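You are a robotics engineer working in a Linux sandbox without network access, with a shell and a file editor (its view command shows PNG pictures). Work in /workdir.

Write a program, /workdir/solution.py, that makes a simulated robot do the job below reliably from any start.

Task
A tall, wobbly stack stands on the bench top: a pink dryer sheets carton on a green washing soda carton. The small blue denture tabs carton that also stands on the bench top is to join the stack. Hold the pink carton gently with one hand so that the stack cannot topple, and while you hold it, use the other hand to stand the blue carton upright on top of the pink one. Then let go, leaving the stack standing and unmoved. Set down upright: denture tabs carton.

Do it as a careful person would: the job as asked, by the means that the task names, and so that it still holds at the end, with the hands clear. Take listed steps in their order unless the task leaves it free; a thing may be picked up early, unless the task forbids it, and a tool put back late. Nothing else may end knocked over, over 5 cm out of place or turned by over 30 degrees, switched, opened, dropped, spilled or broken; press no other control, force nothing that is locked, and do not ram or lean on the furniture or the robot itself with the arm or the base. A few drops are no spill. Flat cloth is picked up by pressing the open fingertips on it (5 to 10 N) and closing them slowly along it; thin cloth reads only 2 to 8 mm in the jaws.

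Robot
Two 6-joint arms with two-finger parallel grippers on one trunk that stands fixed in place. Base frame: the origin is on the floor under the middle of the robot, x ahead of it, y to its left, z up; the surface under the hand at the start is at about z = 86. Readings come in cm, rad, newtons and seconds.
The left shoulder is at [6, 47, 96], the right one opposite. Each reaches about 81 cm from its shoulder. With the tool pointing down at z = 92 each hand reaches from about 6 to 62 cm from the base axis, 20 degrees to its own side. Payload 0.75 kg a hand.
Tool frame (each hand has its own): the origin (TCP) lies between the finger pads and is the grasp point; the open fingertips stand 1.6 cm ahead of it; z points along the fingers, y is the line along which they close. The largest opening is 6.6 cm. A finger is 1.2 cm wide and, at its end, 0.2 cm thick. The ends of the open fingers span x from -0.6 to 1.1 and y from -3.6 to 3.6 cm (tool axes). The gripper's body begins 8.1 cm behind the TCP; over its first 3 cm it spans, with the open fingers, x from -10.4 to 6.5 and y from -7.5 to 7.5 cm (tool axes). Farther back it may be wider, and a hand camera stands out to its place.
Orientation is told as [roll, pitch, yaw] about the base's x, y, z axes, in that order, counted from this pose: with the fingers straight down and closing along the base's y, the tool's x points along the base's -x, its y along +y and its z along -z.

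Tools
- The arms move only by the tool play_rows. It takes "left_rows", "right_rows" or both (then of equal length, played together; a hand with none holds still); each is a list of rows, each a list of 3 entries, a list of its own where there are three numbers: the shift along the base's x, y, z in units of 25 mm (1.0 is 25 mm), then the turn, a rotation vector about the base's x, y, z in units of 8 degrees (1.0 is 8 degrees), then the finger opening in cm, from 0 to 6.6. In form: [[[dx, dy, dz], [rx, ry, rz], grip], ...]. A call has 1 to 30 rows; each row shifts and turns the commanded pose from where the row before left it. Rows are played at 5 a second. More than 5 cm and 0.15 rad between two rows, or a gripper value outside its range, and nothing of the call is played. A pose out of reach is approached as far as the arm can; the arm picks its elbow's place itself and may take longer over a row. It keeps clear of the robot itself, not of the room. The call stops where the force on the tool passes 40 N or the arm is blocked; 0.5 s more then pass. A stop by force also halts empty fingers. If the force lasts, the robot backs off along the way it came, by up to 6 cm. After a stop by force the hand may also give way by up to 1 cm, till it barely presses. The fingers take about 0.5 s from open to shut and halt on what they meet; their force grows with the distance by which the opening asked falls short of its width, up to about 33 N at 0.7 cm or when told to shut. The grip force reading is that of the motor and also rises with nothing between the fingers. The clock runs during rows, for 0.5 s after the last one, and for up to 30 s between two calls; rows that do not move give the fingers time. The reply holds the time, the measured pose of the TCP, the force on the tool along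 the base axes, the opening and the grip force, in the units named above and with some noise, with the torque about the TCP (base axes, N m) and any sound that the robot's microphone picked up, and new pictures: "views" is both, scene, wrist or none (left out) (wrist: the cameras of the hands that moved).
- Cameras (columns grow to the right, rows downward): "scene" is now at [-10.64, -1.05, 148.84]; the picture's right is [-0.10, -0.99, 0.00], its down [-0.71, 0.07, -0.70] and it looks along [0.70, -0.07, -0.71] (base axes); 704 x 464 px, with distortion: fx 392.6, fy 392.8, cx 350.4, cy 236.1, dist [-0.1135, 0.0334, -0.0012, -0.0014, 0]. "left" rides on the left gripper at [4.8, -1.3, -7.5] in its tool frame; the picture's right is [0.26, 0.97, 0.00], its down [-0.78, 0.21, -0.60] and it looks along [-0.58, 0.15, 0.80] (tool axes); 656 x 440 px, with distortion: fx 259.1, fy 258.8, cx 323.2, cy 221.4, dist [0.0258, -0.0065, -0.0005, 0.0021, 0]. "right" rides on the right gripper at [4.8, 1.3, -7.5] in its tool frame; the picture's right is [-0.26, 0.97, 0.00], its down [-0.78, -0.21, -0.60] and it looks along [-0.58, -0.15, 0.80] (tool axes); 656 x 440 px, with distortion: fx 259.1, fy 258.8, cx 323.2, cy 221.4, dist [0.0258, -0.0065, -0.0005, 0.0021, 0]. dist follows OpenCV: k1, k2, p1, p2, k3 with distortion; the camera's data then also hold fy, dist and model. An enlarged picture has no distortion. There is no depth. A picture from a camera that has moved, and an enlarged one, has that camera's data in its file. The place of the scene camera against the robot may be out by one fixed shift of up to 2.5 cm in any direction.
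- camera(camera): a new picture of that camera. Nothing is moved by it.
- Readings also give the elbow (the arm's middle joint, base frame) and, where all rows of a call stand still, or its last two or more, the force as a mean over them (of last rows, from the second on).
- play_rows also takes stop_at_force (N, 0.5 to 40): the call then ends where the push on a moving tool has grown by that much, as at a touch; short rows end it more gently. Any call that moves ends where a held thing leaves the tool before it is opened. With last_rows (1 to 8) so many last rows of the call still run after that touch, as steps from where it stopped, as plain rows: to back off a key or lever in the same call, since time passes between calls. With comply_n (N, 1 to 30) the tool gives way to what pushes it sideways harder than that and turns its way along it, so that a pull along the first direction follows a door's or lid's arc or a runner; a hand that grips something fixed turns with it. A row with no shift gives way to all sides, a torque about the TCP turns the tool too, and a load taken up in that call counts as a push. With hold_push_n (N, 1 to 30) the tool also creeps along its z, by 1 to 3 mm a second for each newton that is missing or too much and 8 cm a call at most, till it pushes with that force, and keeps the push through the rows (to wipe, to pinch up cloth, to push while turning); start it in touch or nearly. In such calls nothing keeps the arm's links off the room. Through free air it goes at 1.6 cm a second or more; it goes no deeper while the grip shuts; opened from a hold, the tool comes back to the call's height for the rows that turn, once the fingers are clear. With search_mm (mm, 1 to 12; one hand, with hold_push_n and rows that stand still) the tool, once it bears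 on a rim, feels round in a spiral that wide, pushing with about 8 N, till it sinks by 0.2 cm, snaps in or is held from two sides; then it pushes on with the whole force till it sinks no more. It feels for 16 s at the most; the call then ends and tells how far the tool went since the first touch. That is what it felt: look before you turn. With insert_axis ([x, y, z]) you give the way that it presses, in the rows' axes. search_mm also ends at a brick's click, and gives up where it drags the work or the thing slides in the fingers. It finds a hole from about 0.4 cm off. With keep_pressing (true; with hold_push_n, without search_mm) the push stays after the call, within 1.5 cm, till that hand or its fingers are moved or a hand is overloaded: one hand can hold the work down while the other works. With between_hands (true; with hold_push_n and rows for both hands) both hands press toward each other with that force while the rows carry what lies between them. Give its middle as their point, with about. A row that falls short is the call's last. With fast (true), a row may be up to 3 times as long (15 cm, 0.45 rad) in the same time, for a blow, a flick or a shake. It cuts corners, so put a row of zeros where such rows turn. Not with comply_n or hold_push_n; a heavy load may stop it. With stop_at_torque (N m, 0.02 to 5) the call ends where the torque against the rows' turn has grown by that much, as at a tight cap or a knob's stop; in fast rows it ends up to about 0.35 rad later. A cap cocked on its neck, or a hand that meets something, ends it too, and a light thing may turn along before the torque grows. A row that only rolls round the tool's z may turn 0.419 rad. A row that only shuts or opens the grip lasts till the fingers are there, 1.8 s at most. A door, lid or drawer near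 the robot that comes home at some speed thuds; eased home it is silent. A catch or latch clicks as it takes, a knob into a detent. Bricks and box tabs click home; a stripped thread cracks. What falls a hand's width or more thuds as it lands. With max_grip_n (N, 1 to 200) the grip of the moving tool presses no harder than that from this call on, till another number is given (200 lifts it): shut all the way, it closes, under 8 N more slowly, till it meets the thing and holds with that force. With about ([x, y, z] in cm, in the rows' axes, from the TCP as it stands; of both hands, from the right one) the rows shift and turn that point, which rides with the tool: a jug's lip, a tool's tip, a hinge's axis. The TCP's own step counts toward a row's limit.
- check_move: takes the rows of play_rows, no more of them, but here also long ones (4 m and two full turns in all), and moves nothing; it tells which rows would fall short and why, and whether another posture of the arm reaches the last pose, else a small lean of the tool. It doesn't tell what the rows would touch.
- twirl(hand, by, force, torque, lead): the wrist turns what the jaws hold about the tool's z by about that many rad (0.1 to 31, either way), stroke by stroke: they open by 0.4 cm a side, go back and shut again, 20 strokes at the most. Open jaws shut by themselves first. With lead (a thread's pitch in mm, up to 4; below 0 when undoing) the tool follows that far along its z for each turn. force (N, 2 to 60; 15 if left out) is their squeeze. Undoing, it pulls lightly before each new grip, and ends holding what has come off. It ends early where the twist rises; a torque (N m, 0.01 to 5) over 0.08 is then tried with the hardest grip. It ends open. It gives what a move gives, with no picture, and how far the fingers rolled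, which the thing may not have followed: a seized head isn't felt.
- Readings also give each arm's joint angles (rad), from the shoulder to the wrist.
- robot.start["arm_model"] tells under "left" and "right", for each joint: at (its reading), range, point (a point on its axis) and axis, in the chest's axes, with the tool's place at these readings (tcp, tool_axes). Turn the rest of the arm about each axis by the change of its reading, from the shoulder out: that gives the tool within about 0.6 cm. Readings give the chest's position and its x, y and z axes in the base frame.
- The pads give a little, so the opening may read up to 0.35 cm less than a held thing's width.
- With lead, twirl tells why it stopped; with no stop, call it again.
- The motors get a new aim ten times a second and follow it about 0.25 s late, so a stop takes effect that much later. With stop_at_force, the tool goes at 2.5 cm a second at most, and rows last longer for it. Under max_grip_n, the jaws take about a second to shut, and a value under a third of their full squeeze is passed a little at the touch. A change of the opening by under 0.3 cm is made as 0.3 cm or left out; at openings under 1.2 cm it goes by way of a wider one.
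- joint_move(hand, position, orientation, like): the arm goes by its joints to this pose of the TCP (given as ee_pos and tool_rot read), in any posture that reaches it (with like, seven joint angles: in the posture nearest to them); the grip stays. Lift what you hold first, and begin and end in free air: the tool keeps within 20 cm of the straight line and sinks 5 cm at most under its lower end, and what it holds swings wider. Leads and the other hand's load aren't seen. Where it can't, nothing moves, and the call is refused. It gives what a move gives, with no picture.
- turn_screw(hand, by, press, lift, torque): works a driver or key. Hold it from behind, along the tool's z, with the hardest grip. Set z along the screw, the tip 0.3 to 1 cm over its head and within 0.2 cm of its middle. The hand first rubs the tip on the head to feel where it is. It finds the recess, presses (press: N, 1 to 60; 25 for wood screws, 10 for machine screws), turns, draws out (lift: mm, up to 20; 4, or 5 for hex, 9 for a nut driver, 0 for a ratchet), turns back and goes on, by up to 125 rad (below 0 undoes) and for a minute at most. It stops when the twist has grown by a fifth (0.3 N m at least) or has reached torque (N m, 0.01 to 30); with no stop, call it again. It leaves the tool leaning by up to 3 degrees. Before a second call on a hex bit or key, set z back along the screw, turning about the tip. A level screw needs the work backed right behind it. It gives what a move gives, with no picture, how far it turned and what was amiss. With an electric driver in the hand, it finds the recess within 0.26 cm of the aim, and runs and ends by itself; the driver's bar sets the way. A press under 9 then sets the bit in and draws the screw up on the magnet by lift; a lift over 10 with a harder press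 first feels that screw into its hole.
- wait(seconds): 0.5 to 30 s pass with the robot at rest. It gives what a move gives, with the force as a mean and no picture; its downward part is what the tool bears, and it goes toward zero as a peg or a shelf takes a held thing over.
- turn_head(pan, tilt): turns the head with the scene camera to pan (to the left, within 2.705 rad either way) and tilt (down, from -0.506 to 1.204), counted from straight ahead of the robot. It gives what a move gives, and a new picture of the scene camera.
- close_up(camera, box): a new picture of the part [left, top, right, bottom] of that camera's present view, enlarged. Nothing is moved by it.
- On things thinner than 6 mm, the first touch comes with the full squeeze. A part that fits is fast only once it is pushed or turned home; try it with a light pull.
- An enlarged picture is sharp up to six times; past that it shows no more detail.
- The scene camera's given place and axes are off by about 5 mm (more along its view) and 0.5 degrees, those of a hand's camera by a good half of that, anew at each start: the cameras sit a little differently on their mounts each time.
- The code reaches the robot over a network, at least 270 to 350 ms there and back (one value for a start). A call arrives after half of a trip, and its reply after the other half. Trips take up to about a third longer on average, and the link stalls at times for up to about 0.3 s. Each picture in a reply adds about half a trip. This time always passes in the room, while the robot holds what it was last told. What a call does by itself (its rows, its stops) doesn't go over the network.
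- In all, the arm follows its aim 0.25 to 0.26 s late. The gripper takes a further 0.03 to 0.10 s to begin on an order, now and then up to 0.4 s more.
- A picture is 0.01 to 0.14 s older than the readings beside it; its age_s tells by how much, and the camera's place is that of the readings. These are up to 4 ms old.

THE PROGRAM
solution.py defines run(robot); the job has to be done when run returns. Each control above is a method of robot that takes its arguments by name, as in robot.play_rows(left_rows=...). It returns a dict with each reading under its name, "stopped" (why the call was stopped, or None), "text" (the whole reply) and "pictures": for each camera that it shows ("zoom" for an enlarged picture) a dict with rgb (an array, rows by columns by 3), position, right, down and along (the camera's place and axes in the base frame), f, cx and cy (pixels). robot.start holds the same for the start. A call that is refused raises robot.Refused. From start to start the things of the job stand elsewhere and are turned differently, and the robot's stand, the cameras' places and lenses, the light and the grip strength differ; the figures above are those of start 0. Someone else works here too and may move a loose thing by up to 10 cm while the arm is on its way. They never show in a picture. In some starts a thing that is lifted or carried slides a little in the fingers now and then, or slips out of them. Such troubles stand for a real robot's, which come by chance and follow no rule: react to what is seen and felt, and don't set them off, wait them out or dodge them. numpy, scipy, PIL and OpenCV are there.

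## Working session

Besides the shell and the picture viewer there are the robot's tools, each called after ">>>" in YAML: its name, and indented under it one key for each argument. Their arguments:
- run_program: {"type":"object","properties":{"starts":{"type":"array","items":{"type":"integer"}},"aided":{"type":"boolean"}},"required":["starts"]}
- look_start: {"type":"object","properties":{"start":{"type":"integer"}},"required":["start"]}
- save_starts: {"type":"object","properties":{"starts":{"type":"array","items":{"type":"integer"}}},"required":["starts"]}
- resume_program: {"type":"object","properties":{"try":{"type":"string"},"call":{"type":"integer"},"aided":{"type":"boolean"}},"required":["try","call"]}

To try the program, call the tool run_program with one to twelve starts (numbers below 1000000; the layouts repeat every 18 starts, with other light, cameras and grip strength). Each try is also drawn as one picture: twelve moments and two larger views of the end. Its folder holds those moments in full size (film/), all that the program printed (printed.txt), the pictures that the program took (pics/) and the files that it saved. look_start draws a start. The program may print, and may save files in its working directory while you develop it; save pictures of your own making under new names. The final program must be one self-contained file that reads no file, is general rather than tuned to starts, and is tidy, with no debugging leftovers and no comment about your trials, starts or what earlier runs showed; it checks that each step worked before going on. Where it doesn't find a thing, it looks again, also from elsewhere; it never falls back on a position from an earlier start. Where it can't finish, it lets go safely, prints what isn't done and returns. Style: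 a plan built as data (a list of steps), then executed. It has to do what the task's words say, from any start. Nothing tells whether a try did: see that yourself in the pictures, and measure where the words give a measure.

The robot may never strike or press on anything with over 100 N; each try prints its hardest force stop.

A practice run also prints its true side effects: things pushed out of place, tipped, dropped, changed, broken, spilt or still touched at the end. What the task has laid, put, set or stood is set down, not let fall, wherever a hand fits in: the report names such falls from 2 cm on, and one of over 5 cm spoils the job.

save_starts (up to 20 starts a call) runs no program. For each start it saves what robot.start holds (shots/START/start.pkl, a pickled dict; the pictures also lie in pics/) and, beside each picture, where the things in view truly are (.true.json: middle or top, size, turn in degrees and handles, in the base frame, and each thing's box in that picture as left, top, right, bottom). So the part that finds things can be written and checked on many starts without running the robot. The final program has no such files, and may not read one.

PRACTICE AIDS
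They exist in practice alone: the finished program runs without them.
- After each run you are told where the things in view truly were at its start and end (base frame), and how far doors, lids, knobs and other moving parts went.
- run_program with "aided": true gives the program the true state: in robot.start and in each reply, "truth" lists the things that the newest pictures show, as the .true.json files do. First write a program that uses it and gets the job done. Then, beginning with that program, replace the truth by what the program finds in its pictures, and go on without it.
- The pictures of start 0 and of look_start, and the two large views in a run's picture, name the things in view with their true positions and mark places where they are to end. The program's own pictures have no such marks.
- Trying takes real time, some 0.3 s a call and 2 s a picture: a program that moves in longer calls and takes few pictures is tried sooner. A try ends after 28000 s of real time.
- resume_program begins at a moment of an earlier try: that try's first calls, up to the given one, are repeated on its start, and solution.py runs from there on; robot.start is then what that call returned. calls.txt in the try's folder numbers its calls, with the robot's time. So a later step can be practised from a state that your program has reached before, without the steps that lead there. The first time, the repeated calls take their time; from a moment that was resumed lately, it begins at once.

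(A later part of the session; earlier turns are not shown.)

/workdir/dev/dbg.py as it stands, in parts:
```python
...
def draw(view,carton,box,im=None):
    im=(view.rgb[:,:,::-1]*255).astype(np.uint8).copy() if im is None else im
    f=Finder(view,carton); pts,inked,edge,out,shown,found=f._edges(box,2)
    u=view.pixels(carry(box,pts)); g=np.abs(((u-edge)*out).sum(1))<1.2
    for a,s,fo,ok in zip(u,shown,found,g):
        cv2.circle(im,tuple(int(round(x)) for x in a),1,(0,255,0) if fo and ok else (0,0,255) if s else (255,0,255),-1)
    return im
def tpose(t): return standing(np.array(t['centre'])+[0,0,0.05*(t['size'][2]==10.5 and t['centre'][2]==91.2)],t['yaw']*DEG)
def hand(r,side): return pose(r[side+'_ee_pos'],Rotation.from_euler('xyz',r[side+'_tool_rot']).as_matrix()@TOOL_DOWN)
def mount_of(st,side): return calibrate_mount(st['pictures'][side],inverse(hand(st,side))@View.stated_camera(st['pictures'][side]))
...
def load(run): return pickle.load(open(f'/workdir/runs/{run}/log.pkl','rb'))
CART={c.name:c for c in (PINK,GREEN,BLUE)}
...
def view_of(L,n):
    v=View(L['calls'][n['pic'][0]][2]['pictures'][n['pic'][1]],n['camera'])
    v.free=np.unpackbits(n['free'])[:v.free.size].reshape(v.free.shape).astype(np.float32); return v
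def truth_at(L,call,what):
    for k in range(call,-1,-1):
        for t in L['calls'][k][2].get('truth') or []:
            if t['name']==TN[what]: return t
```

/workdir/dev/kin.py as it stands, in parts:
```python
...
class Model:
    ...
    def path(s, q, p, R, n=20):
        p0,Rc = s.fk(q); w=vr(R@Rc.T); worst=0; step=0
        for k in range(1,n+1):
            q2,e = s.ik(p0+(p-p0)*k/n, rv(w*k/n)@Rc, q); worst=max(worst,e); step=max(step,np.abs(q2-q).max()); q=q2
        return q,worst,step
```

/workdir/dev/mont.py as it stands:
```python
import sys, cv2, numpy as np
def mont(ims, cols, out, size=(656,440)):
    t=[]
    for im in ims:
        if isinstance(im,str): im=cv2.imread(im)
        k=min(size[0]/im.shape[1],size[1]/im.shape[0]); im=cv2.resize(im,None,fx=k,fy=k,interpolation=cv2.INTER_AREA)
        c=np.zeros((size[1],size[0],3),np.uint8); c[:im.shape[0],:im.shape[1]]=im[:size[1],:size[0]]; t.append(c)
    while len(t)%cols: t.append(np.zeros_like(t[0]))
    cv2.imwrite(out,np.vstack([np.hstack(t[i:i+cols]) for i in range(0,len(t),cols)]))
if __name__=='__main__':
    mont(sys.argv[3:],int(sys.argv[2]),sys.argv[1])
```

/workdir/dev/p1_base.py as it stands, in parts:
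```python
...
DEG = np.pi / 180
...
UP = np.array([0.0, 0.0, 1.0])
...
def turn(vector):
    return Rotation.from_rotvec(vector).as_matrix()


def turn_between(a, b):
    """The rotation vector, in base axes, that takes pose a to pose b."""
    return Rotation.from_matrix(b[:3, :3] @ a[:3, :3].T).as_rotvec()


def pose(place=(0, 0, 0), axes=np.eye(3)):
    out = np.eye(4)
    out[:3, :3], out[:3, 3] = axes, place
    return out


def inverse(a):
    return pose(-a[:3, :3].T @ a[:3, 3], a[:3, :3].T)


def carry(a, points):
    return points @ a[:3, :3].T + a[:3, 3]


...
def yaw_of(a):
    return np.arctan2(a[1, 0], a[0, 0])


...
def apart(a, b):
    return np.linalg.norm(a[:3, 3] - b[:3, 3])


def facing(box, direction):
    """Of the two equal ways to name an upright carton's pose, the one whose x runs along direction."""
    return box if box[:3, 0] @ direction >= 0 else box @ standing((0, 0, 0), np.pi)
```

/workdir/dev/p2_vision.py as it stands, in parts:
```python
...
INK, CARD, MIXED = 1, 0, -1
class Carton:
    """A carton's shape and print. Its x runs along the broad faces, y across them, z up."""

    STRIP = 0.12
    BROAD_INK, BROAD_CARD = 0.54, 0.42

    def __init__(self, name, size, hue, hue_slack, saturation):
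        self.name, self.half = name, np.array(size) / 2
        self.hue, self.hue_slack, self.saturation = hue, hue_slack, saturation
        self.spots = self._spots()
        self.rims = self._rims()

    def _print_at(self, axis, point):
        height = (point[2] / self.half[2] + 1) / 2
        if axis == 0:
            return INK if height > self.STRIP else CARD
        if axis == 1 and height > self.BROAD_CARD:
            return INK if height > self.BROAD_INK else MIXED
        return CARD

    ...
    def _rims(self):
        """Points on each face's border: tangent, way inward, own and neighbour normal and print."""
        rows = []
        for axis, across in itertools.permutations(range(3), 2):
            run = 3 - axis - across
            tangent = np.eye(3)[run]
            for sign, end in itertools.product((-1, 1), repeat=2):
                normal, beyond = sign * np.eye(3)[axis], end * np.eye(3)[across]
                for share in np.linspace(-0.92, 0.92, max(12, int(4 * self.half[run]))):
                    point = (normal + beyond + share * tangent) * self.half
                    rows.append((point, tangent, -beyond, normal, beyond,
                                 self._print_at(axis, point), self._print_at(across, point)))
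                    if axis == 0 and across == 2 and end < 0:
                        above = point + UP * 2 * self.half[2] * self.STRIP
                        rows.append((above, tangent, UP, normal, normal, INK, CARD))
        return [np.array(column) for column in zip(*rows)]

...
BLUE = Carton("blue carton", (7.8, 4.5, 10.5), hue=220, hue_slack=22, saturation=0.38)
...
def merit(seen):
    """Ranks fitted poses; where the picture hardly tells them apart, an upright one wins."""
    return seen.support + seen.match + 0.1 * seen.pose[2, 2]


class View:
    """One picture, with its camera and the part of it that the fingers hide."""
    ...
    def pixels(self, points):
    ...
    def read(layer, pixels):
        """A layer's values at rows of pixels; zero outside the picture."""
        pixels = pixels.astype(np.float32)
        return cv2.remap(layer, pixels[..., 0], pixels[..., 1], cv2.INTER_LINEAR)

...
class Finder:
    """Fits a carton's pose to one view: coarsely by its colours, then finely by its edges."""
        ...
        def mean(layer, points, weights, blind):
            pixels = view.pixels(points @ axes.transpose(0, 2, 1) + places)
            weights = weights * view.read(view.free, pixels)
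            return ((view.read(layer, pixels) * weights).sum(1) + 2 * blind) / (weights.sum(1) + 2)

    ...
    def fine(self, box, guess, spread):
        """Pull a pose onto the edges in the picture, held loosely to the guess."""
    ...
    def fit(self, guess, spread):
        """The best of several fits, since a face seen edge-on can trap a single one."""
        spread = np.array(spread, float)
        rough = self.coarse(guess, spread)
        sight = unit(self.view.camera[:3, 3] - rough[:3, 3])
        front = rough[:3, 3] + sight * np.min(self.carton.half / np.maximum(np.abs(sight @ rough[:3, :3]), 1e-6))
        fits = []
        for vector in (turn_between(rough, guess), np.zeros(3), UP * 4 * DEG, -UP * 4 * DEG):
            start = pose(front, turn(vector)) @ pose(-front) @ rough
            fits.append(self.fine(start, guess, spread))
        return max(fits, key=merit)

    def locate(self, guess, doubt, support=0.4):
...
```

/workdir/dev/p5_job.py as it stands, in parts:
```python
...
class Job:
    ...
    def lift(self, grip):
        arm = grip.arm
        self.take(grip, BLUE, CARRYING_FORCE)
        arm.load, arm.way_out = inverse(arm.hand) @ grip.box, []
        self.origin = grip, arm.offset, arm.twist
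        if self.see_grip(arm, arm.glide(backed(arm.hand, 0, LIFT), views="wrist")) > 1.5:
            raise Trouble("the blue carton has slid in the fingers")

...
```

View /workdir/v/a.png

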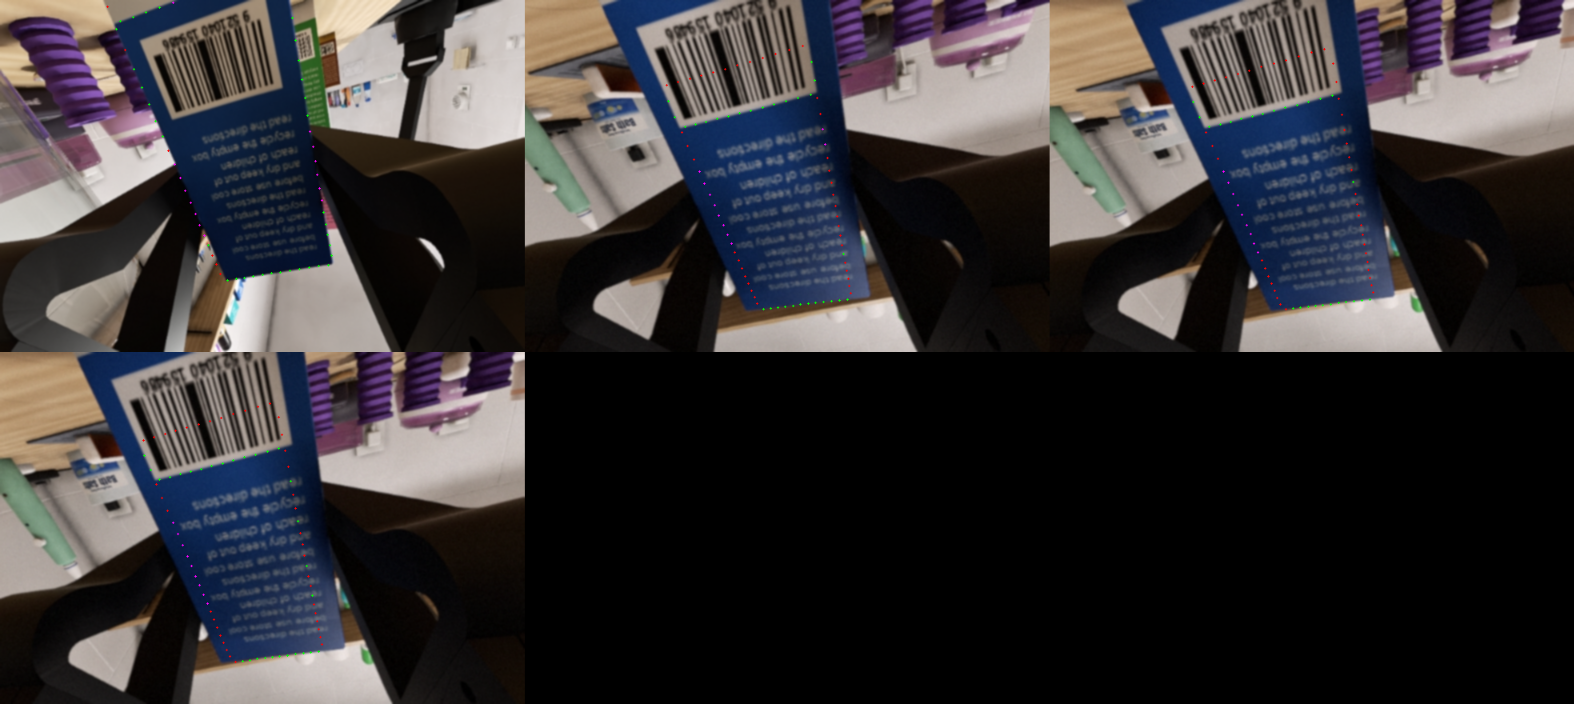

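```bash
cd /workdir/dev; cat > t28.py <<'E'
from dbg import *
import os
ims=[]
for d in sorted(glob.glob(f'/workdir/runs/012_start*')):
    L=load(os.path.basename(d))
    for what in('pink carton','blue carton'):
        N=[n for n in L['notes'] if n['pic'][1] in('right','left') and n['what']==what]; n=N[1]; c=CART[what]; v=view_of(L,n)
        e=carry(inverse(n['pose']),v.camera[:3,3]); s=np.sign(e[0])
        z,y=np.meshgrid(np.linspace(1.05,-1.05,420),np.linspace(1.1,-1.1,140),indexing='ij')
        p=np.stack([s*np.ones_like(z),y,z],-1)*c.half
        im=(View.read(v.rgb,v.pixels(carry(n['pose'],p)))[:,:,::-1]*255).astype(np.uint8).copy()
        for k in range(11): cv2.line(im,(0,410-40*k),(6,410-40*k),(0,255,0))
        ims.append(im)
cv2.imwrite('../v/a.png',np.hstack(ims))
E
python3 t28.py
```

```text
(no output)
```

View /workdir/v/a.png

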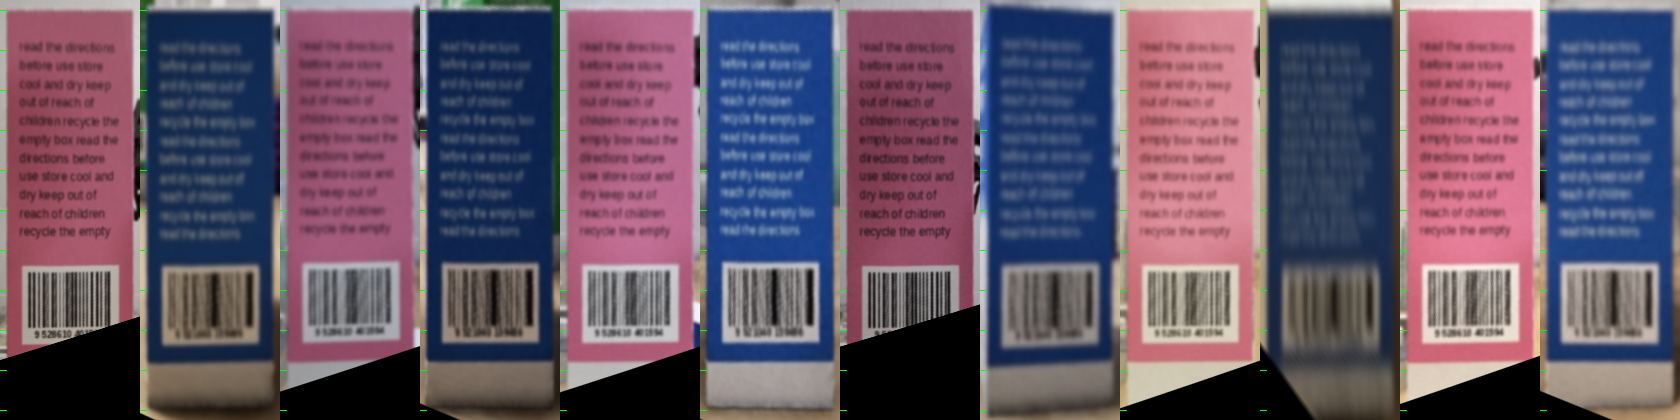

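```bash
cd /workdir/dev
python3 - <<'E'
def sub(f,a,b):
    s=open(f).read(); assert s.count(a)==1,(f,a,s.count(a)); open(f,'w').write(s.replace(a,b))
f='p2_vision.py'
sub(f,'''    """A carton's shape and print. Its x runs along the broad faces, y across them, z up."""

    STRIP = 0.12
''','''    """A carton's shape and print. Its x runs along the broad faces, y across them, z up.

    The narrow faces are inked but for a strip at the foot and a barcode label; the broad faces
    are inked in their upper half. The constants give these as shares of the face.
    """

    STRIP = 0.12
    LABEL_FOOT, LABEL_TOP, LABEL_WIDTH = 0.166, 0.364, 0.765
''')
sub(f,'''            return INK if height > self.STRIP else CARD
''','''            label = self.LABEL_FOOT < height < self.LABEL_TOP and abs(point[1]) < self.LABEL_WIDTH * self.half[1]
            return INK if height > self.STRIP and not label else CARD
''')
sub(f,'''                        above = point + UP * 2 * self.half[2] * self.STRIP
                        rows.append((above, tangent, UP, normal, normal, INK, CARD))
''','''                        for height in (self.STRIP, self.LABEL_TOP)[:1 + (abs(share) < 0.9 * self.LABEL_WIDTH)]:
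                            rows.append((point + UP * 2 * self.half[2] * height, tangent, UP, normal, normal, INK, CARD))
''')
sub(f,'''        fits = []
        for vector in (turn_between(rough, guess), np.zeros(3), UP * 4 * DEG, -UP * 4 * DEG):
            start = pose(front, turn(vector)) @ pose(-front) @ rough
            fits.append(self.fine(start, guess, spread))
        return max(fits, key=merit)
''','''        starts = [pose(front, turn(vector)) @ pose(-front) @ rough
                  for vector in (turn_between(rough, guess), np.zeros(3), UP * 4 * DEG, -UP * 4 * DEG)]
        return max((self.fine(start, guess, spread) for start in starts + [guess]), key=merit)
''')
sub('p5_job.py','views="wrist")) > 1.5:','views="wrist")) > 1.2:')
E
cat > t29.py <<'E'
from dbg import *
import os
from multiprocessing import Pool
def one(d):
    L=load(os.path.basename(d)); o=[]; S=[]
    for n in L['notes']:
        c=CART[n['what']]; v=view_of(L,n)
        sp=[n['doubt']]*3+[min(2.5*n['doubt'],8)*DEG]*3 if n['tag']=='locate' else [1,1,1,DEG,DEG,4*DEG]
        s=Finder(v,c).fit(n['guess'],sp); dd=apart(s.pose,n['pose']); da=np.linalg.norm(turn_between(s.pose,n['pose']))/DEG
        S.append((n['pic'][1][0]+n['what'][0],n['support'],s.support,n['match'],s.match))
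        if dd>0.4 or da>2 or s.support<0.5: o.append(f"{os.path.basename(d)} {n['tag']} {n['what']} {n['pic']} doubt {n.get('doubt')} moved {dd:.2f} {da:.1f} s {n['support']:.2f}->{s.support:.2f} m {n['match']:.2f}->{s.match:.2f}")
    return o,S
with Pool(4) as p: R=p.map(one,sorted(sum((glob.glob(f'/workdir/runs/{a}_start*') for a in sys.argv[1:]),[])))
for o,S in R:
    for l in o: print(l)
S=sum((S for o,S in R),[])
for k in sorted({s[0] for s in S}):
    A=np.array([s[1:] for s in S if s[0]==k]); print(k,len(A),A.mean(0),A.min(0))
E
nproc; time python3 t29.py 012
```

```text
2
012_start13 locate blue carton (18, 'right') doubt 2.0 moved 0.28 4.4 s 0.66->0.86 m 0.71->0.76
012_start29 locate blue carton (19, 'right') doubt 2.0 moved 0.26 3.7 s 0.77->0.91 m 0.75->0.85
012_start29 locate blue carton (22, 'right') doubt 0.8 moved 0.13 2.1 s 0.71->0.75 m 0.72->0.84
012_start29 locate blue carton (24, 'right') doubt 0.3 moved 0.07 0.4 s 0.39->0.50 m 0.66->0.74
012_start29 locate blue carton (25, 'right') doubt 0.3 moved 0.09 0.2 s 0.46->0.48 m 0.70->0.78
012_start29 locate blue carton (26, 'right') doubt 0.3 moved 0.07 0.1 s 0.41->0.50 m 0.64->0.72
012_start29 locate pink carton (59, 'zoom') doubt 0.4 moved 0.41 0.4 s 0.53->0.55 m 0.94->0.94
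012_start7 locate blue carton (26, 'right') doubt 1.0 moved 3.01 2.5 s 0.42->0.75 m 0.71->0.79
012_start7 locate blue carton (27, 'right') doubt 1.0 moved 0.18 1.1 s 0.39->0.43 m 0.70->0.61
012_start7 locate blue carton (27, 'right') doubt 2.3 moved 3.29 1.1 s 0.42->0.70 m 0.67->0.77
lp 33 [0.9  0.91 0.76 0.87] [0.82 0.84 0.69 0.77]
rb 64 [0.76 0.79 0.72 0.79] [0.39 0.43 0.52 0.58]
zb 65 [0.73 0.74 0.84 0.85] [0.52 0.54 0.69 0.71]
zp 65 [0.74 0.74 0.93 0.93] [0.5  0.53 0.87 0.87]
real	0m36.009s
user	0m59.093s
sys	0m5.926s
```

```bash
cd /workdir/dev; cat > t30.py <<'E'
from dbg import *
L=load(sys.argv[1]); ims=[]
for n in L['notes']:
    if n['pic'][0] in map(int,sys.argv[2:]):
        c=CART[n['what']]; v=view_of(L,n)
        sp=[n['doubt']]*3+[min(2.5*n['doubt'],8)*DEG]*3 if n['tag']=='locate' else [1,1,1,DEG,DEG,4*DEG]
        s=Finder(v,c).fit(n['guess'],sp); ims.append(cv2.resize(draw(v,c,s.pose),(656,440)))
while len(ims)%2: ims.append(ims[0]*0)
cv2.imwrite('../v/a.png',np.vstack([np.hstack(ims[k:k+2]) for k in range(0,min(len(ims),4),2)]))
E
python3 t30.py 012_start29 19 22 24 26; grep -E "miss|locate blue" ../runs/012_start29/log.txt | sed -n 6,28p | cut -c1-140
```

```text
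[20] locate blue carton d [-2.18  1.94 -3.2 ] [-6.  -2.7 -0.5] s 0.77 m 0.75 right
[20]   miss [-1.72 -3.61 -1.26] [5.7 3.3 0.8] off [ 2.6  -2.71  2.3 ] tw [6.  2.7 0.5]
[21] locate blue carton d [0.06 1.76 1.69] [ 0.8 -0.9  0. ] s 0.57 m 0.77 right
[21]   miss [ 2.24 -0.93 -0.59] [-1.6  1.2  0.4] off [ 2.58 -4.43  0.86] tw [5.2 3.6 0.5]
[22] locate blue carton d [0.08 0.08 0.33] [ 0.2 -0.1  0.2] s 0.55 m 0.76 right
[22]   miss [ 0.21 -0.03 -0.01] [ 0.2  0.2 -0.1] off [ 2.49 -4.48  0.56] tw [5.1 3.7 0.3]
[23] locate blue carton d [-0.85  0.93 -0.35] [ 1.9  2.7 -0.3] s 0.71 m 0.72 right
[23]   miss [-0.13 -1.18 -0.08] [-2.1 -2.5  0. ] off [ 3.22 -5.32  0.95] tw [3.2 1.1 0.6]
[24] locate blue carton d [-0.3   0.02  0.1 ] [0.1 0.1 0.1] s 0.55 m 0.70 right
[24]   miss [-0.11 -0.2   0.23] [ 0.3 -0.4 -0.1] off [ 3.5  -5.32  0.85] tw [3.  0.9 0.5]
[25] locate blue carton d [ 0.34 -0.2  -0.11] [0.2 0.3 0.3] s 0.39 m 0.66 right
[25] locate blue carton d [ 0.27 -0.19 -0.12] [-0.2  1.   1. ] s 0.44 m 0.66 right
[25]   miss [-0.03  0.4  -0.08] [-0.  -1.3 -1.2] off [ 3.14 -5.09  0.92] tw [ 3.2 -0.1 -0.5]
[26] locate blue carton d [ 0.1  -0.21 -0.02] [-0.4 -0.   0.2] s 0.46 m 0.70 right
[26]   miss [-0.38  0.08 -0.02] [ 0.9 -0.2 -0.6] off [ 3.03 -4.88  0.93] tw [ 3.6 -0.1 -0.7]
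[27] locate blue carton d [ 0.21 -0.24 -0.11] [0.1 0.1 0.4] s 0.41 m 0.64 right
[27]   miss [0.09 0.34 0.08] [-0.3  0.4 -0.2] off [ 2.82 -4.64  1.04] tw [ 3.5 -0.2 -1.1]
[28] locate blue carton d [ 0.1  -0.02  0.05] [-0.2  0.3  0.1] s 0.43 m 0.67 right
[28]   miss [ 0.12  0.06 -0.07] [-0.  -0.3 -0.1] off [ 2.7  -4.62  0.98] tw [ 3.7 -0.6 -1.2]
[30] locate blue carton d [ 0.04 -0.06  0.24] [ 0.5 -1.2  5.2] s 0.62 m 0.71 right
[32] locate blue carton d [-0.04  0.    0.07] [-1.4  1.3  1. ] s 0.63 m 0.74 right
[33] locate blue carton d [-2.84  1.44  1.2 ] [4.7 2.8 4. ] s 0.78 m 0.79 zoom
[35] locate blue carton d [ 0.28  0.03 -0.66] [-1.6  1.3 -0.2] s 0.71 m 0.80 zoom
```

View /workdir/v/a.png

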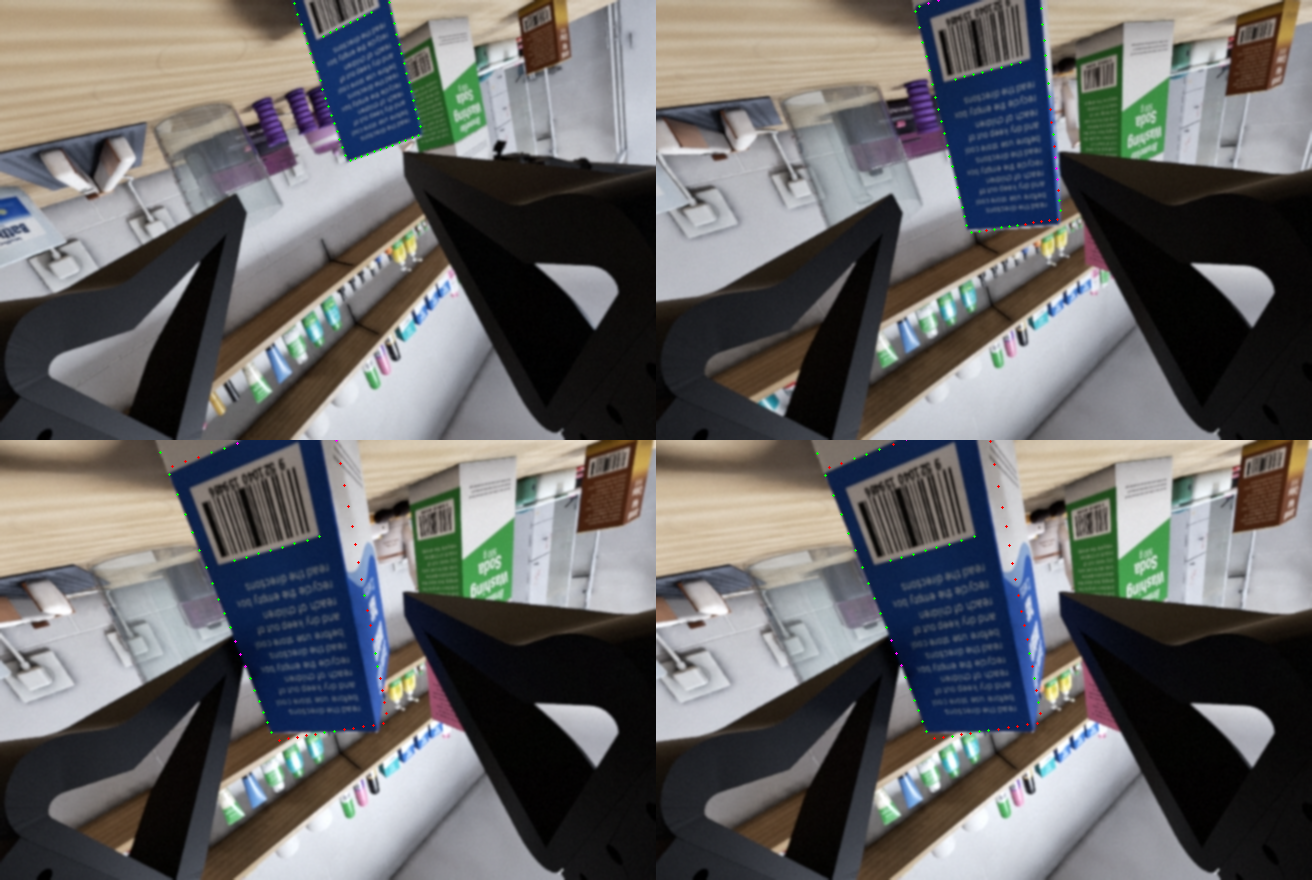

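```bash
cd /workdir/dev; cat > t31.py <<'E'
from dbg import *
L=load('012_start29'); T=L['calls'][4][2]
for n in L['notes']:
    if n['pic'][0] in (19,20,21,22,23,24,26,27) and n['what']=='blue carton':
        c=BLUE; v=view_of(L,n); F=Finder(v,c); r=L['calls'][n['pic'][0]][2]
        t=facing(tpose(truth_at(L,n['pic'][0],n['what'])),n['guess'][:3,0])
        front=carry(n['pose'],np.array([-3.9,0,0]))
        S=[F.fine(pose(front,turn(UP*a*DEG))@pose(-front)@n['pose'],n['pose'],np.array([3,3,3,.3,.3,.4])) for a in range(-24,25,4)]
        s=max(S,key=merit)
        h=hand(r,'right'); m=mount_of(L['start'],'right'); true=t@inverse(s.pose)@v.camera@inverse(m)
        print(n['pic'][0],'guess-true',n['guess'][:3,3]-t[:3,3],round((yaw_of(n['guess'])-yaw_of(t))/DEG,1),'s %.2f->%.2f'%(n['support'],s.support),'dyaw',turn_between(n['pose'],s.pose)/DEG,'hand err',true[:3,3]-h[:3,3],turn_between(h,true)/DEG,'q',np.array(r['right_joint angles']),r['right_contact_force'])
E
python3 t31.py
```

```text
19 guess-true [ 0.46 -0.46  0.  ] -0.3 s 0.77->0.89 dyaw [-2.08  1.91  5.56] hand err [ 1.17 -2.32  1.98] [ 7.94  1.14 -4.85] q [ 0.37 -0.6   0.    2.92 -1.1  -0.53  0.81] [0.3, -5.6, -4.5]
20 guess-true [ 0.46 -0.46  0.  ] -0.3 s 0.57->0.81 dyaw [-0.39  0.62 10.64] hand err [ 1.02 -2.93  0.74] [ 5.74  2.34 -9.8 ] q [ 0.89 -0.55  0.    2.96  0.17 -0.37 -0.25] [1.2, 2.9, -10.9]
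21 guess-true [ 0.46 -0.46  0.  ] -0.3 s 0.55->0.91 dyaw [-0.16  0.27 10.17] hand err [ 1.15 -3.1   0.53] [ 5.5   2.97 -9.54] q [ 0.97 -0.55  0.    2.91  0.37 -0.36 -0.4 ] [-3.2, -2.1, 0.6]
22 guess-true [ 0.46 -0.46  0.  ] -0.3 s 0.71->0.87 dyaw [ 0.21  0.07 12.77] hand err [ 2.23 -4.3   0.97] [  3.64   0.22 -11.78] q [ 0.93 -0.15  0.    2.89  0.1  -0.9  -0.15] [-1.0, 4.3, -14.0]
23 guess-true [ 0.46 -0.46  0.  ] -0.3 s 0.55->0.92 dyaw [-0.27  0.25 12.63] hand err [ 2.39 -4.3   0.87] [  3.4    0.3  -11.77] q [ 1.   -0.13  0.    2.89  0.17 -0.92 -0.12] [-0.2, 3.3, -2.2]
24 guess-true [ 0.46 -0.46  0.  ] -0.3 s 0.39->0.87 dyaw [-0.26  0.67 11.96] hand err [ 2.61 -4.4   0.97] [  3.2   -0.36 -11.38] q [ 0.99  0.    0.    2.78  0.15 -0.94 -0.11] [-0.8, 3.0, -9.6]
24 guess-true [ 0.46 -0.46  0.  ] -0.3 s 0.44->0.87 dyaw [ 0.14  0.01 11.2 ] hand err [ 2.61 -4.41  0.97] [  3.21  -0.39 -11.37] q [ 0.99  0.    0.    2.78  0.15 -0.94 -0.11] [-0.8, 3.0, -9.6]
26 guess-true [ 0.46 -0.46  0.  ] -0.3 s 0.41->0.80 dyaw [ 0.26 -0.66 10.97] hand err [ 2.67 -4.25  1.09] [  3.23   0.1  -11.73] q [ 0.92  0.08  0.    2.69  0.03 -0.89 -0.05] [-0.2, 1.9, -1.3]
27 guess-true [ 0.46 -0.46  0.  ] -0.3 s 0.43->0.83 dyaw [ 0.4  -0.91 10.76] hand err [ 2.67 -4.24  1.13] [  3.29   0.06 -11.64] q [ 0.89  0.08  0.    2.69 -0.   -0.9  -0.04] [-0.5, -1.1, -3.3]
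```

```bash
cd /workdir/dev
python3 - <<'E'
def sub(f,a,b):
    s=open(f).read(); assert s.count(a)==1,(f,a,s.count(a)); open(f,'w').write(s.replace(a,b))
sub('p2_vision.py','''        starts = [pose(front, turn(vector)) @ pose(-front) @ rough
                  for vector in (turn_between(rough, guess), np.zeros(3), UP * 4 * DEG, -UP * 4 * DEG)]
''','''        vectors = [turn_between(rough, guess)] + [UP * yaw * DEG for yaw in (0, 4, -4, 9, -9, 16, -16)]
        starts = [pose(front, turn(vector)) @ pose(-front) @ rough for vector in vectors]
''')
E
python3 t29.py 012
cat > t32.py <<'E'
from dbg import *
import os
for d in sorted(glob.glob('/workdir/runs/0*_start*')):
    if not os.path.exists(d+'/log.pkl') or int(os.path.basename(d)[:3])<6: continue
    L=load(os.path.basename(d))
    for n in L['notes']:
        if n['what']=='blue carton' and (n['tag']=='load' or n['tag']=='locate' and n['pic'][1]=='zoom') and n['guess'][2,3]>115:
            print(os.path.basename(d),(n['pose']-n['guess'])[:3,3],turn_between(n['guess'],n['pose'])/DEG,end=' | '); break
    n=[n for n in L['notes'] if n['what']=='pink carton' and (n['tag']=='sight' or n['tag']=='locate' and n['pic'][1]!='zoom')]
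    if n: n=n[0]; print('pink lookout',(n['pose']-n['guess'])[:3,3],turn_between(n['guess'],n['pose'])/DEG)
E
python3 t32.py
```

```text
012_start13 locate blue carton (18, 'right') doubt 2.0 moved 0.28 4.4 s 0.66->0.86 m 0.71->0.76
012_start29 locate blue carton (19, 'right') doubt 2.0 moved 0.26 3.7 s 0.77->0.91 m 0.75->0.85
012_start29 locate blue carton (22, 'right') doubt 0.8 moved 0.13 2.1 s 0.71->0.75 m 0.72->0.84
012_start29 locate blue carton (24, 'right') doubt 0.3 moved 0.06 0.3 s 0.39->0.50 m 0.66->0.74
012_start29 locate blue carton (24, 'right') doubt 0.8999999999999999 moved 0.49 11.1 s 0.44->0.86 m 0.66->0.85
012_start29 locate blue carton (25, 'right') doubt 0.3 moved 0.09 0.2 s 0.46->0.48 m 0.70->0.78
012_start29 locate blue carton (26, 'right') doubt 0.3 moved 0.07 0.1 s 0.41->0.50 m 0.64->0.72
012_start7 locate blue carton (26, 'right') doubt 1.0 moved 3.01 2.5 s 0.42->0.77 m 0.71->0.79
012_start7 locate blue carton (27, 'right') doubt 1.0 moved 0.19 1.2 s 0.39->0.43 m 0.70->0.61
012_start7 locate blue carton (27, 'right') doubt 2.3 moved 3.28 1.0 s 0.42->0.75 m 0.67->0.77
lp 33 [0.9  0.91 0.76 0.87] [0.82 0.84 0.69 0.77]
rb 64 [0.76 0.8  0.72 0.79] [0.39 0.43 0.52 0.58]
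zb 65 [0.73 0.74 0.84 0.85] [0.52 0.54 0.69 0.71]
zp 65 [0.74 0.74 0.93 0.93] [0.5  0.53 0.87 0.87]
006_start0 [-0.57 -1.52 -1.63] [-6.24  5.23  0.93] | pink lookout [0.61 1.05 3.11] [-5.39  2.49  3.13]
007_start1 [ 0.54 -0.19  0.56] [-2.11  2.31  0.37] | pink lookout [ 0.83  0.98 -0.11] [ 0.32 -0.67 -1.19]
007_start14 [ 1.43  0.23 -0.04] [ 0.09 -1.81 -2.7 ] | pink lookout [-0.08  0.98 -0.38] [-0.16  1.68  1.37]
007_start15 [ 0.28  0.18 -1.83] [ 1.97 -7.09 -2.25] | pink lookout [ 0.8  -0.21  1.94] [-2.45  0.88 -0.02]
007_start6 [ 0.49 -0.81 -1.34] [-2.59  0.97 -0.23] | pink lookout [ 0.55  0.22 -0.72] [ 1.21 -0.15  0.55]
008_start20 [ 0.74 -0.13 -0.11] [ 0.88 -0.47  0.48] | pink lookout [ 1.42 -0.37  1.13] [ 1.1  -1.25 -0.45]
008_start21 [ 0.93  0.6  -0.06] [ 1.44 -0.84  0.57] | pink lookout [-1.61 -0.82 -0.92] [ 1.13 -0.69 -0.95]
008_start23 [ 0.68 -0.22  0.64] [-1.54  1.6   1.5 ] | pink lookout [-0.28 -0.8  -1.88] [ 1.8   0.12 -0.75]
008_start26 [ 0.55 -0.51 -1.91] [-4.7   2.   -1.92] | pink lookout [ 1.    0.57 -0.16] [ 0.34 -5.96 -1.61]
008_start27 [ 1.01 -0.76 -1.19] [ 2.38 -4.73 -2.48] | pink lookout [-0.29 -2.35 -1.46] [ 1.1  -1.15 -0.93]
008_start28 [-0.03 -0.34 -1.74] [0.54 0.59 1.96] | pink lookout [ 0.82 -1.79  0.92] [-0.92 -0.15 -0.81]
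008_start29 [-2.54  0.68  2.33] [6.28 1.81 8.83] | pink lookout [-0.72  0.17 -0.84] [ 0.27  1.85 -1.02]
008_start30 [0.49 0.2  0.71] [ 3.45 -2.58 -0.44] | pink lookout [-0.62  0.14  1.01] [-2.49 -0.53  0.21]
008_start35 [-0.8  -0.08  0.03] [-2.18 -0.65 -3.23] | pink lookout [-0.89  1.53  1.42] [ 1.4   5.37 -1.72]
012_start13 [ 1.72 -0.14  0.26] [ 0.86 -2.46 -1.45] | pink lookout [-0.41 -0.95 -0.77] [ 0.31 -0.93 -1.51]
012_start16 [ 1.   -0.14 -0.96] [-2.8  -0.63 -0.88] | pink lookout [ 1.32 -0.28 -1.96] [ 2.3   0.3  -1.19]
012_start22 [ 0.47 -0.61 -0.65] [-1.68  3.7   3.98] | pink lookout [ 1.51 -0.12  1.2 ] [-2.42  3.67  5.8 ]
012_start29 [-2.84  1.44  1.2 ] [4.66 2.78 4.03] | pink lookout [-0.68  0.11 -0.84] [-0.1   1.87 -0.07]
012_start38 [ 0.72 -0.36 -0.2 ] [ 1.45 -0.39  0.51] | pink lookout [ 0.99 -1.26  1.33] [-1.28 -2.38 -2.08]
012_start7 [-0.35  0.17 -0.84] [-1.37  1.74  3.77] | pink lookout [-0.64 -0.38 -1.62] [ 2.29 -0.62 -2.87]
```

```bash
cd /workdir/dev
python3 - <<'E'
def sub(f,a,b):
    s=open(f).read(); assert s.count(a)==1,(f,a,s.count(a)); open(f,'w').write(s.replace(a,b))
sub('p2_vision.py','''        vectors = [turn_between(rough, guess)] + [UP * yaw * DEG for yaw in (0, 4, -4, 9, -9, 16, -16)]
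        starts = [pose(front, turn(vector)) @ pose(-front) @ rough for vector in vectors]
        return max((self.fine(start, guess, spread) for start in starts + [guess]), key=merit)
''','''        vectors = [turn_between(rough, guess)] + [UP * yaw * DEG for yaw in (0, 4, -4, 9, -9, 16, -16)]
        starts = [pose(front, turn(vector)) @ pose(-front) @ rough for vector in vectors]
        fits = [self.fine(start, guess, spread) for start in [guess] + starts[:4]]
        fits += [self.fine(start, start, spread) for start in starts[4:]]
        return max(fits, key=lambda seen: merit(seen) - 0.2 * np.linalg.norm(turn_between(guess, seen.pose)))
''')
E
python3 t29.py 012
```

```text
012_start13 locate blue carton (18, 'right') doubt 2.0 moved 0.28 4.8 s 0.66->0.90 m 0.71->0.76
012_start16 inspect pink carton (1, 'zoom') doubt None moved 0.51 0.5 s 0.79->0.84 m 0.95->0.96
012_start16 inspect pink carton (2, 'zoom') doubt None moved 0.55 0.9 s 0.79->0.81 m 0.95->0.96
012_start16 inspect pink carton (6, 'zoom') doubt None moved 0.50 0.4 s 0.79->0.84 m 0.95->0.96
012_start16 locate blue carton (33, 'zoom') doubt 0.7 moved 0.15 4.4 s 0.57->0.64 m 0.83->0.83
012_start16 locate blue carton (35, 'zoom') doubt 0.7 moved 0.20 4.4 s 0.57->0.64 m 0.84->0.84
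012_start16 locate blue carton (42, 'zoom') doubt 0.5 moved 0.17 5.0 s 0.63->0.70 m 0.89->0.87
012_start16 locate pink carton (42, 'zoom') doubt 0.4 moved 0.50 2.1 s 0.68->0.74 m 0.92->0.91
012_start16 locate blue carton (53, 'zoom') doubt 0.5 moved 0.29 5.3 s 0.56->0.66 m 0.93->0.92
012_start16 locate blue carton (63, 'zoom') doubt 0.5 moved 0.28 5.3 s 0.56->0.66 m 0.93->0.92
012_start22 inspect pink carton (4, 'zoom') doubt None moved 0.48 0.4 s 0.78->0.83 m 0.95->0.96
012_start22 inspect pink carton (7, 'zoom') doubt None moved 0.41 0.4 s 0.79->0.84 m 0.95->0.95
012_start22 locate blue carton (42, 'zoom') doubt 0.5 moved 0.36 6.2 s 0.59->0.66 m 0.84->0.82
012_start22 locate blue carton (47, 'zoom') doubt 0.5 moved 0.33 5.7 s 0.58->0.67 m 0.92->0.92
012_start22 locate blue carton (56, 'zoom') doubt 0.5 moved 0.25 5.3 s 0.57->0.66 m 0.93->0.92
012_start29 locate pink carton (9, 'left') doubt 2.0 moved 0.17 2.0 s 0.88->0.91 m 0.77->0.91
012_start29 locate blue carton (19, 'right') doubt 2.0 moved 0.26 3.7 s 0.77->0.91 m 0.75->0.85
012_start29 locate blue carton (20, 'right') doubt 0.8 moved 0.70 10.6 s 0.57->0.81 m 0.77->0.84
012_start29 locate blue carton (21, 'right') doubt 0.32000000000000006 moved 0.58 10.1 s 0.55->0.91 m 0.76->0.85
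012_start29 locate blue carton (22, 'right') doubt 0.8 moved 0.69 10.4 s 0.71->0.82 m 0.72->0.84
012_start29 locate blue carton (23, 'right') doubt 0.32000000000000006 moved 0.64 12.9 s 0.55->0.84 m 0.70->0.84
012_start29 locate blue carton (24, 'right') doubt 0.3 moved 0.55 11.8 s 0.39->0.85 m 0.66->0.85
012_start29 locate blue carton (24, 'right') doubt 0.8999999999999999 moved 0.49 11.3 s 0.44->0.85 m 0.66->0.85
012_start29 locate blue carton (25, 'right') doubt 0.3 moved 0.55 10.8 s 0.46->0.88 m 0.70->0.83
012_start29 locate blue carton (26, 'right') doubt 0.3 moved 0.49 10.3 s 0.41->0.76 m 0.64->0.81
012_start29 locate blue carton (27, 'right') doubt 0.3 moved 0.66 10.1 s 0.43->0.77 m 0.67->0.80
012_start29 locate blue carton (38, 'zoom') doubt 0.7 moved 0.16 4.3 s 0.64->0.65 m 0.81->0.82
012_start29 locate blue carton (48, 'zoom') doubt 0.5 moved 0.43 2.0 s 0.61->0.65 m 0.90->0.89
012_start29 locate blue carton (59, 'zoom') doubt 0.5 moved 0.51 2.2 s 0.62->0.65 m 0.90->0.89
012_start29 locate pink carton (59, 'zoom') doubt 0.4 moved 0.41 0.4 s 0.53->0.55 m 0.94->0.94
012_start7 locate blue carton (26, 'right') doubt 1.0 moved 3.01 2.5 s 0.42->0.75 m 0.71->0.79
012_start7 locate blue carton (27, 'right') doubt 1.0 moved 0.18 1.1 s 0.39->0.43 m 0.70->0.61
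012_start7 locate blue carton (27, 'right') doubt 2.3 moved 3.29 1.1 s 0.42->0.70 m 0.67->0.77
012_start7 locate blue carton (53, 'zoom') doubt 2.0 moved 0.29 8.1 s 0.62->0.63 m 0.76->0.79
lp 33 [0.9  0.91 0.76 0.87] [0.82 0.84 0.69 0.77]
rb 64 [0.76 0.83 0.72 0.79] [0.39 0.43 0.52 0.58]
zb 65 [0.73 0.77 0.84 0.85] [0.52 0.55 0.69 0.71]
zp 65 [0.74 0.74 0.93 0.93] [0.5  0.53 0.87 0.87]
```

```bash
cd /workdir; wc -l dev/p*.py; ls runs | tail -20
```

```text
   90 dev/p1_base.py
  404 dev/p2_vision.py
  203 dev/p3_arm.py
  195 dev/p4_plan.py
  377 dev/p5_job.py
 1269 total
007_start6
008_start20
008_start21
008_start22
008_start23
008_start26
008_start27
008_start28
008_start29
008_start30
008_start35
009_start22
010_start22
011_start22
012_start13
012_start16
012_start22
012_start29
012_start38
012_start7
```

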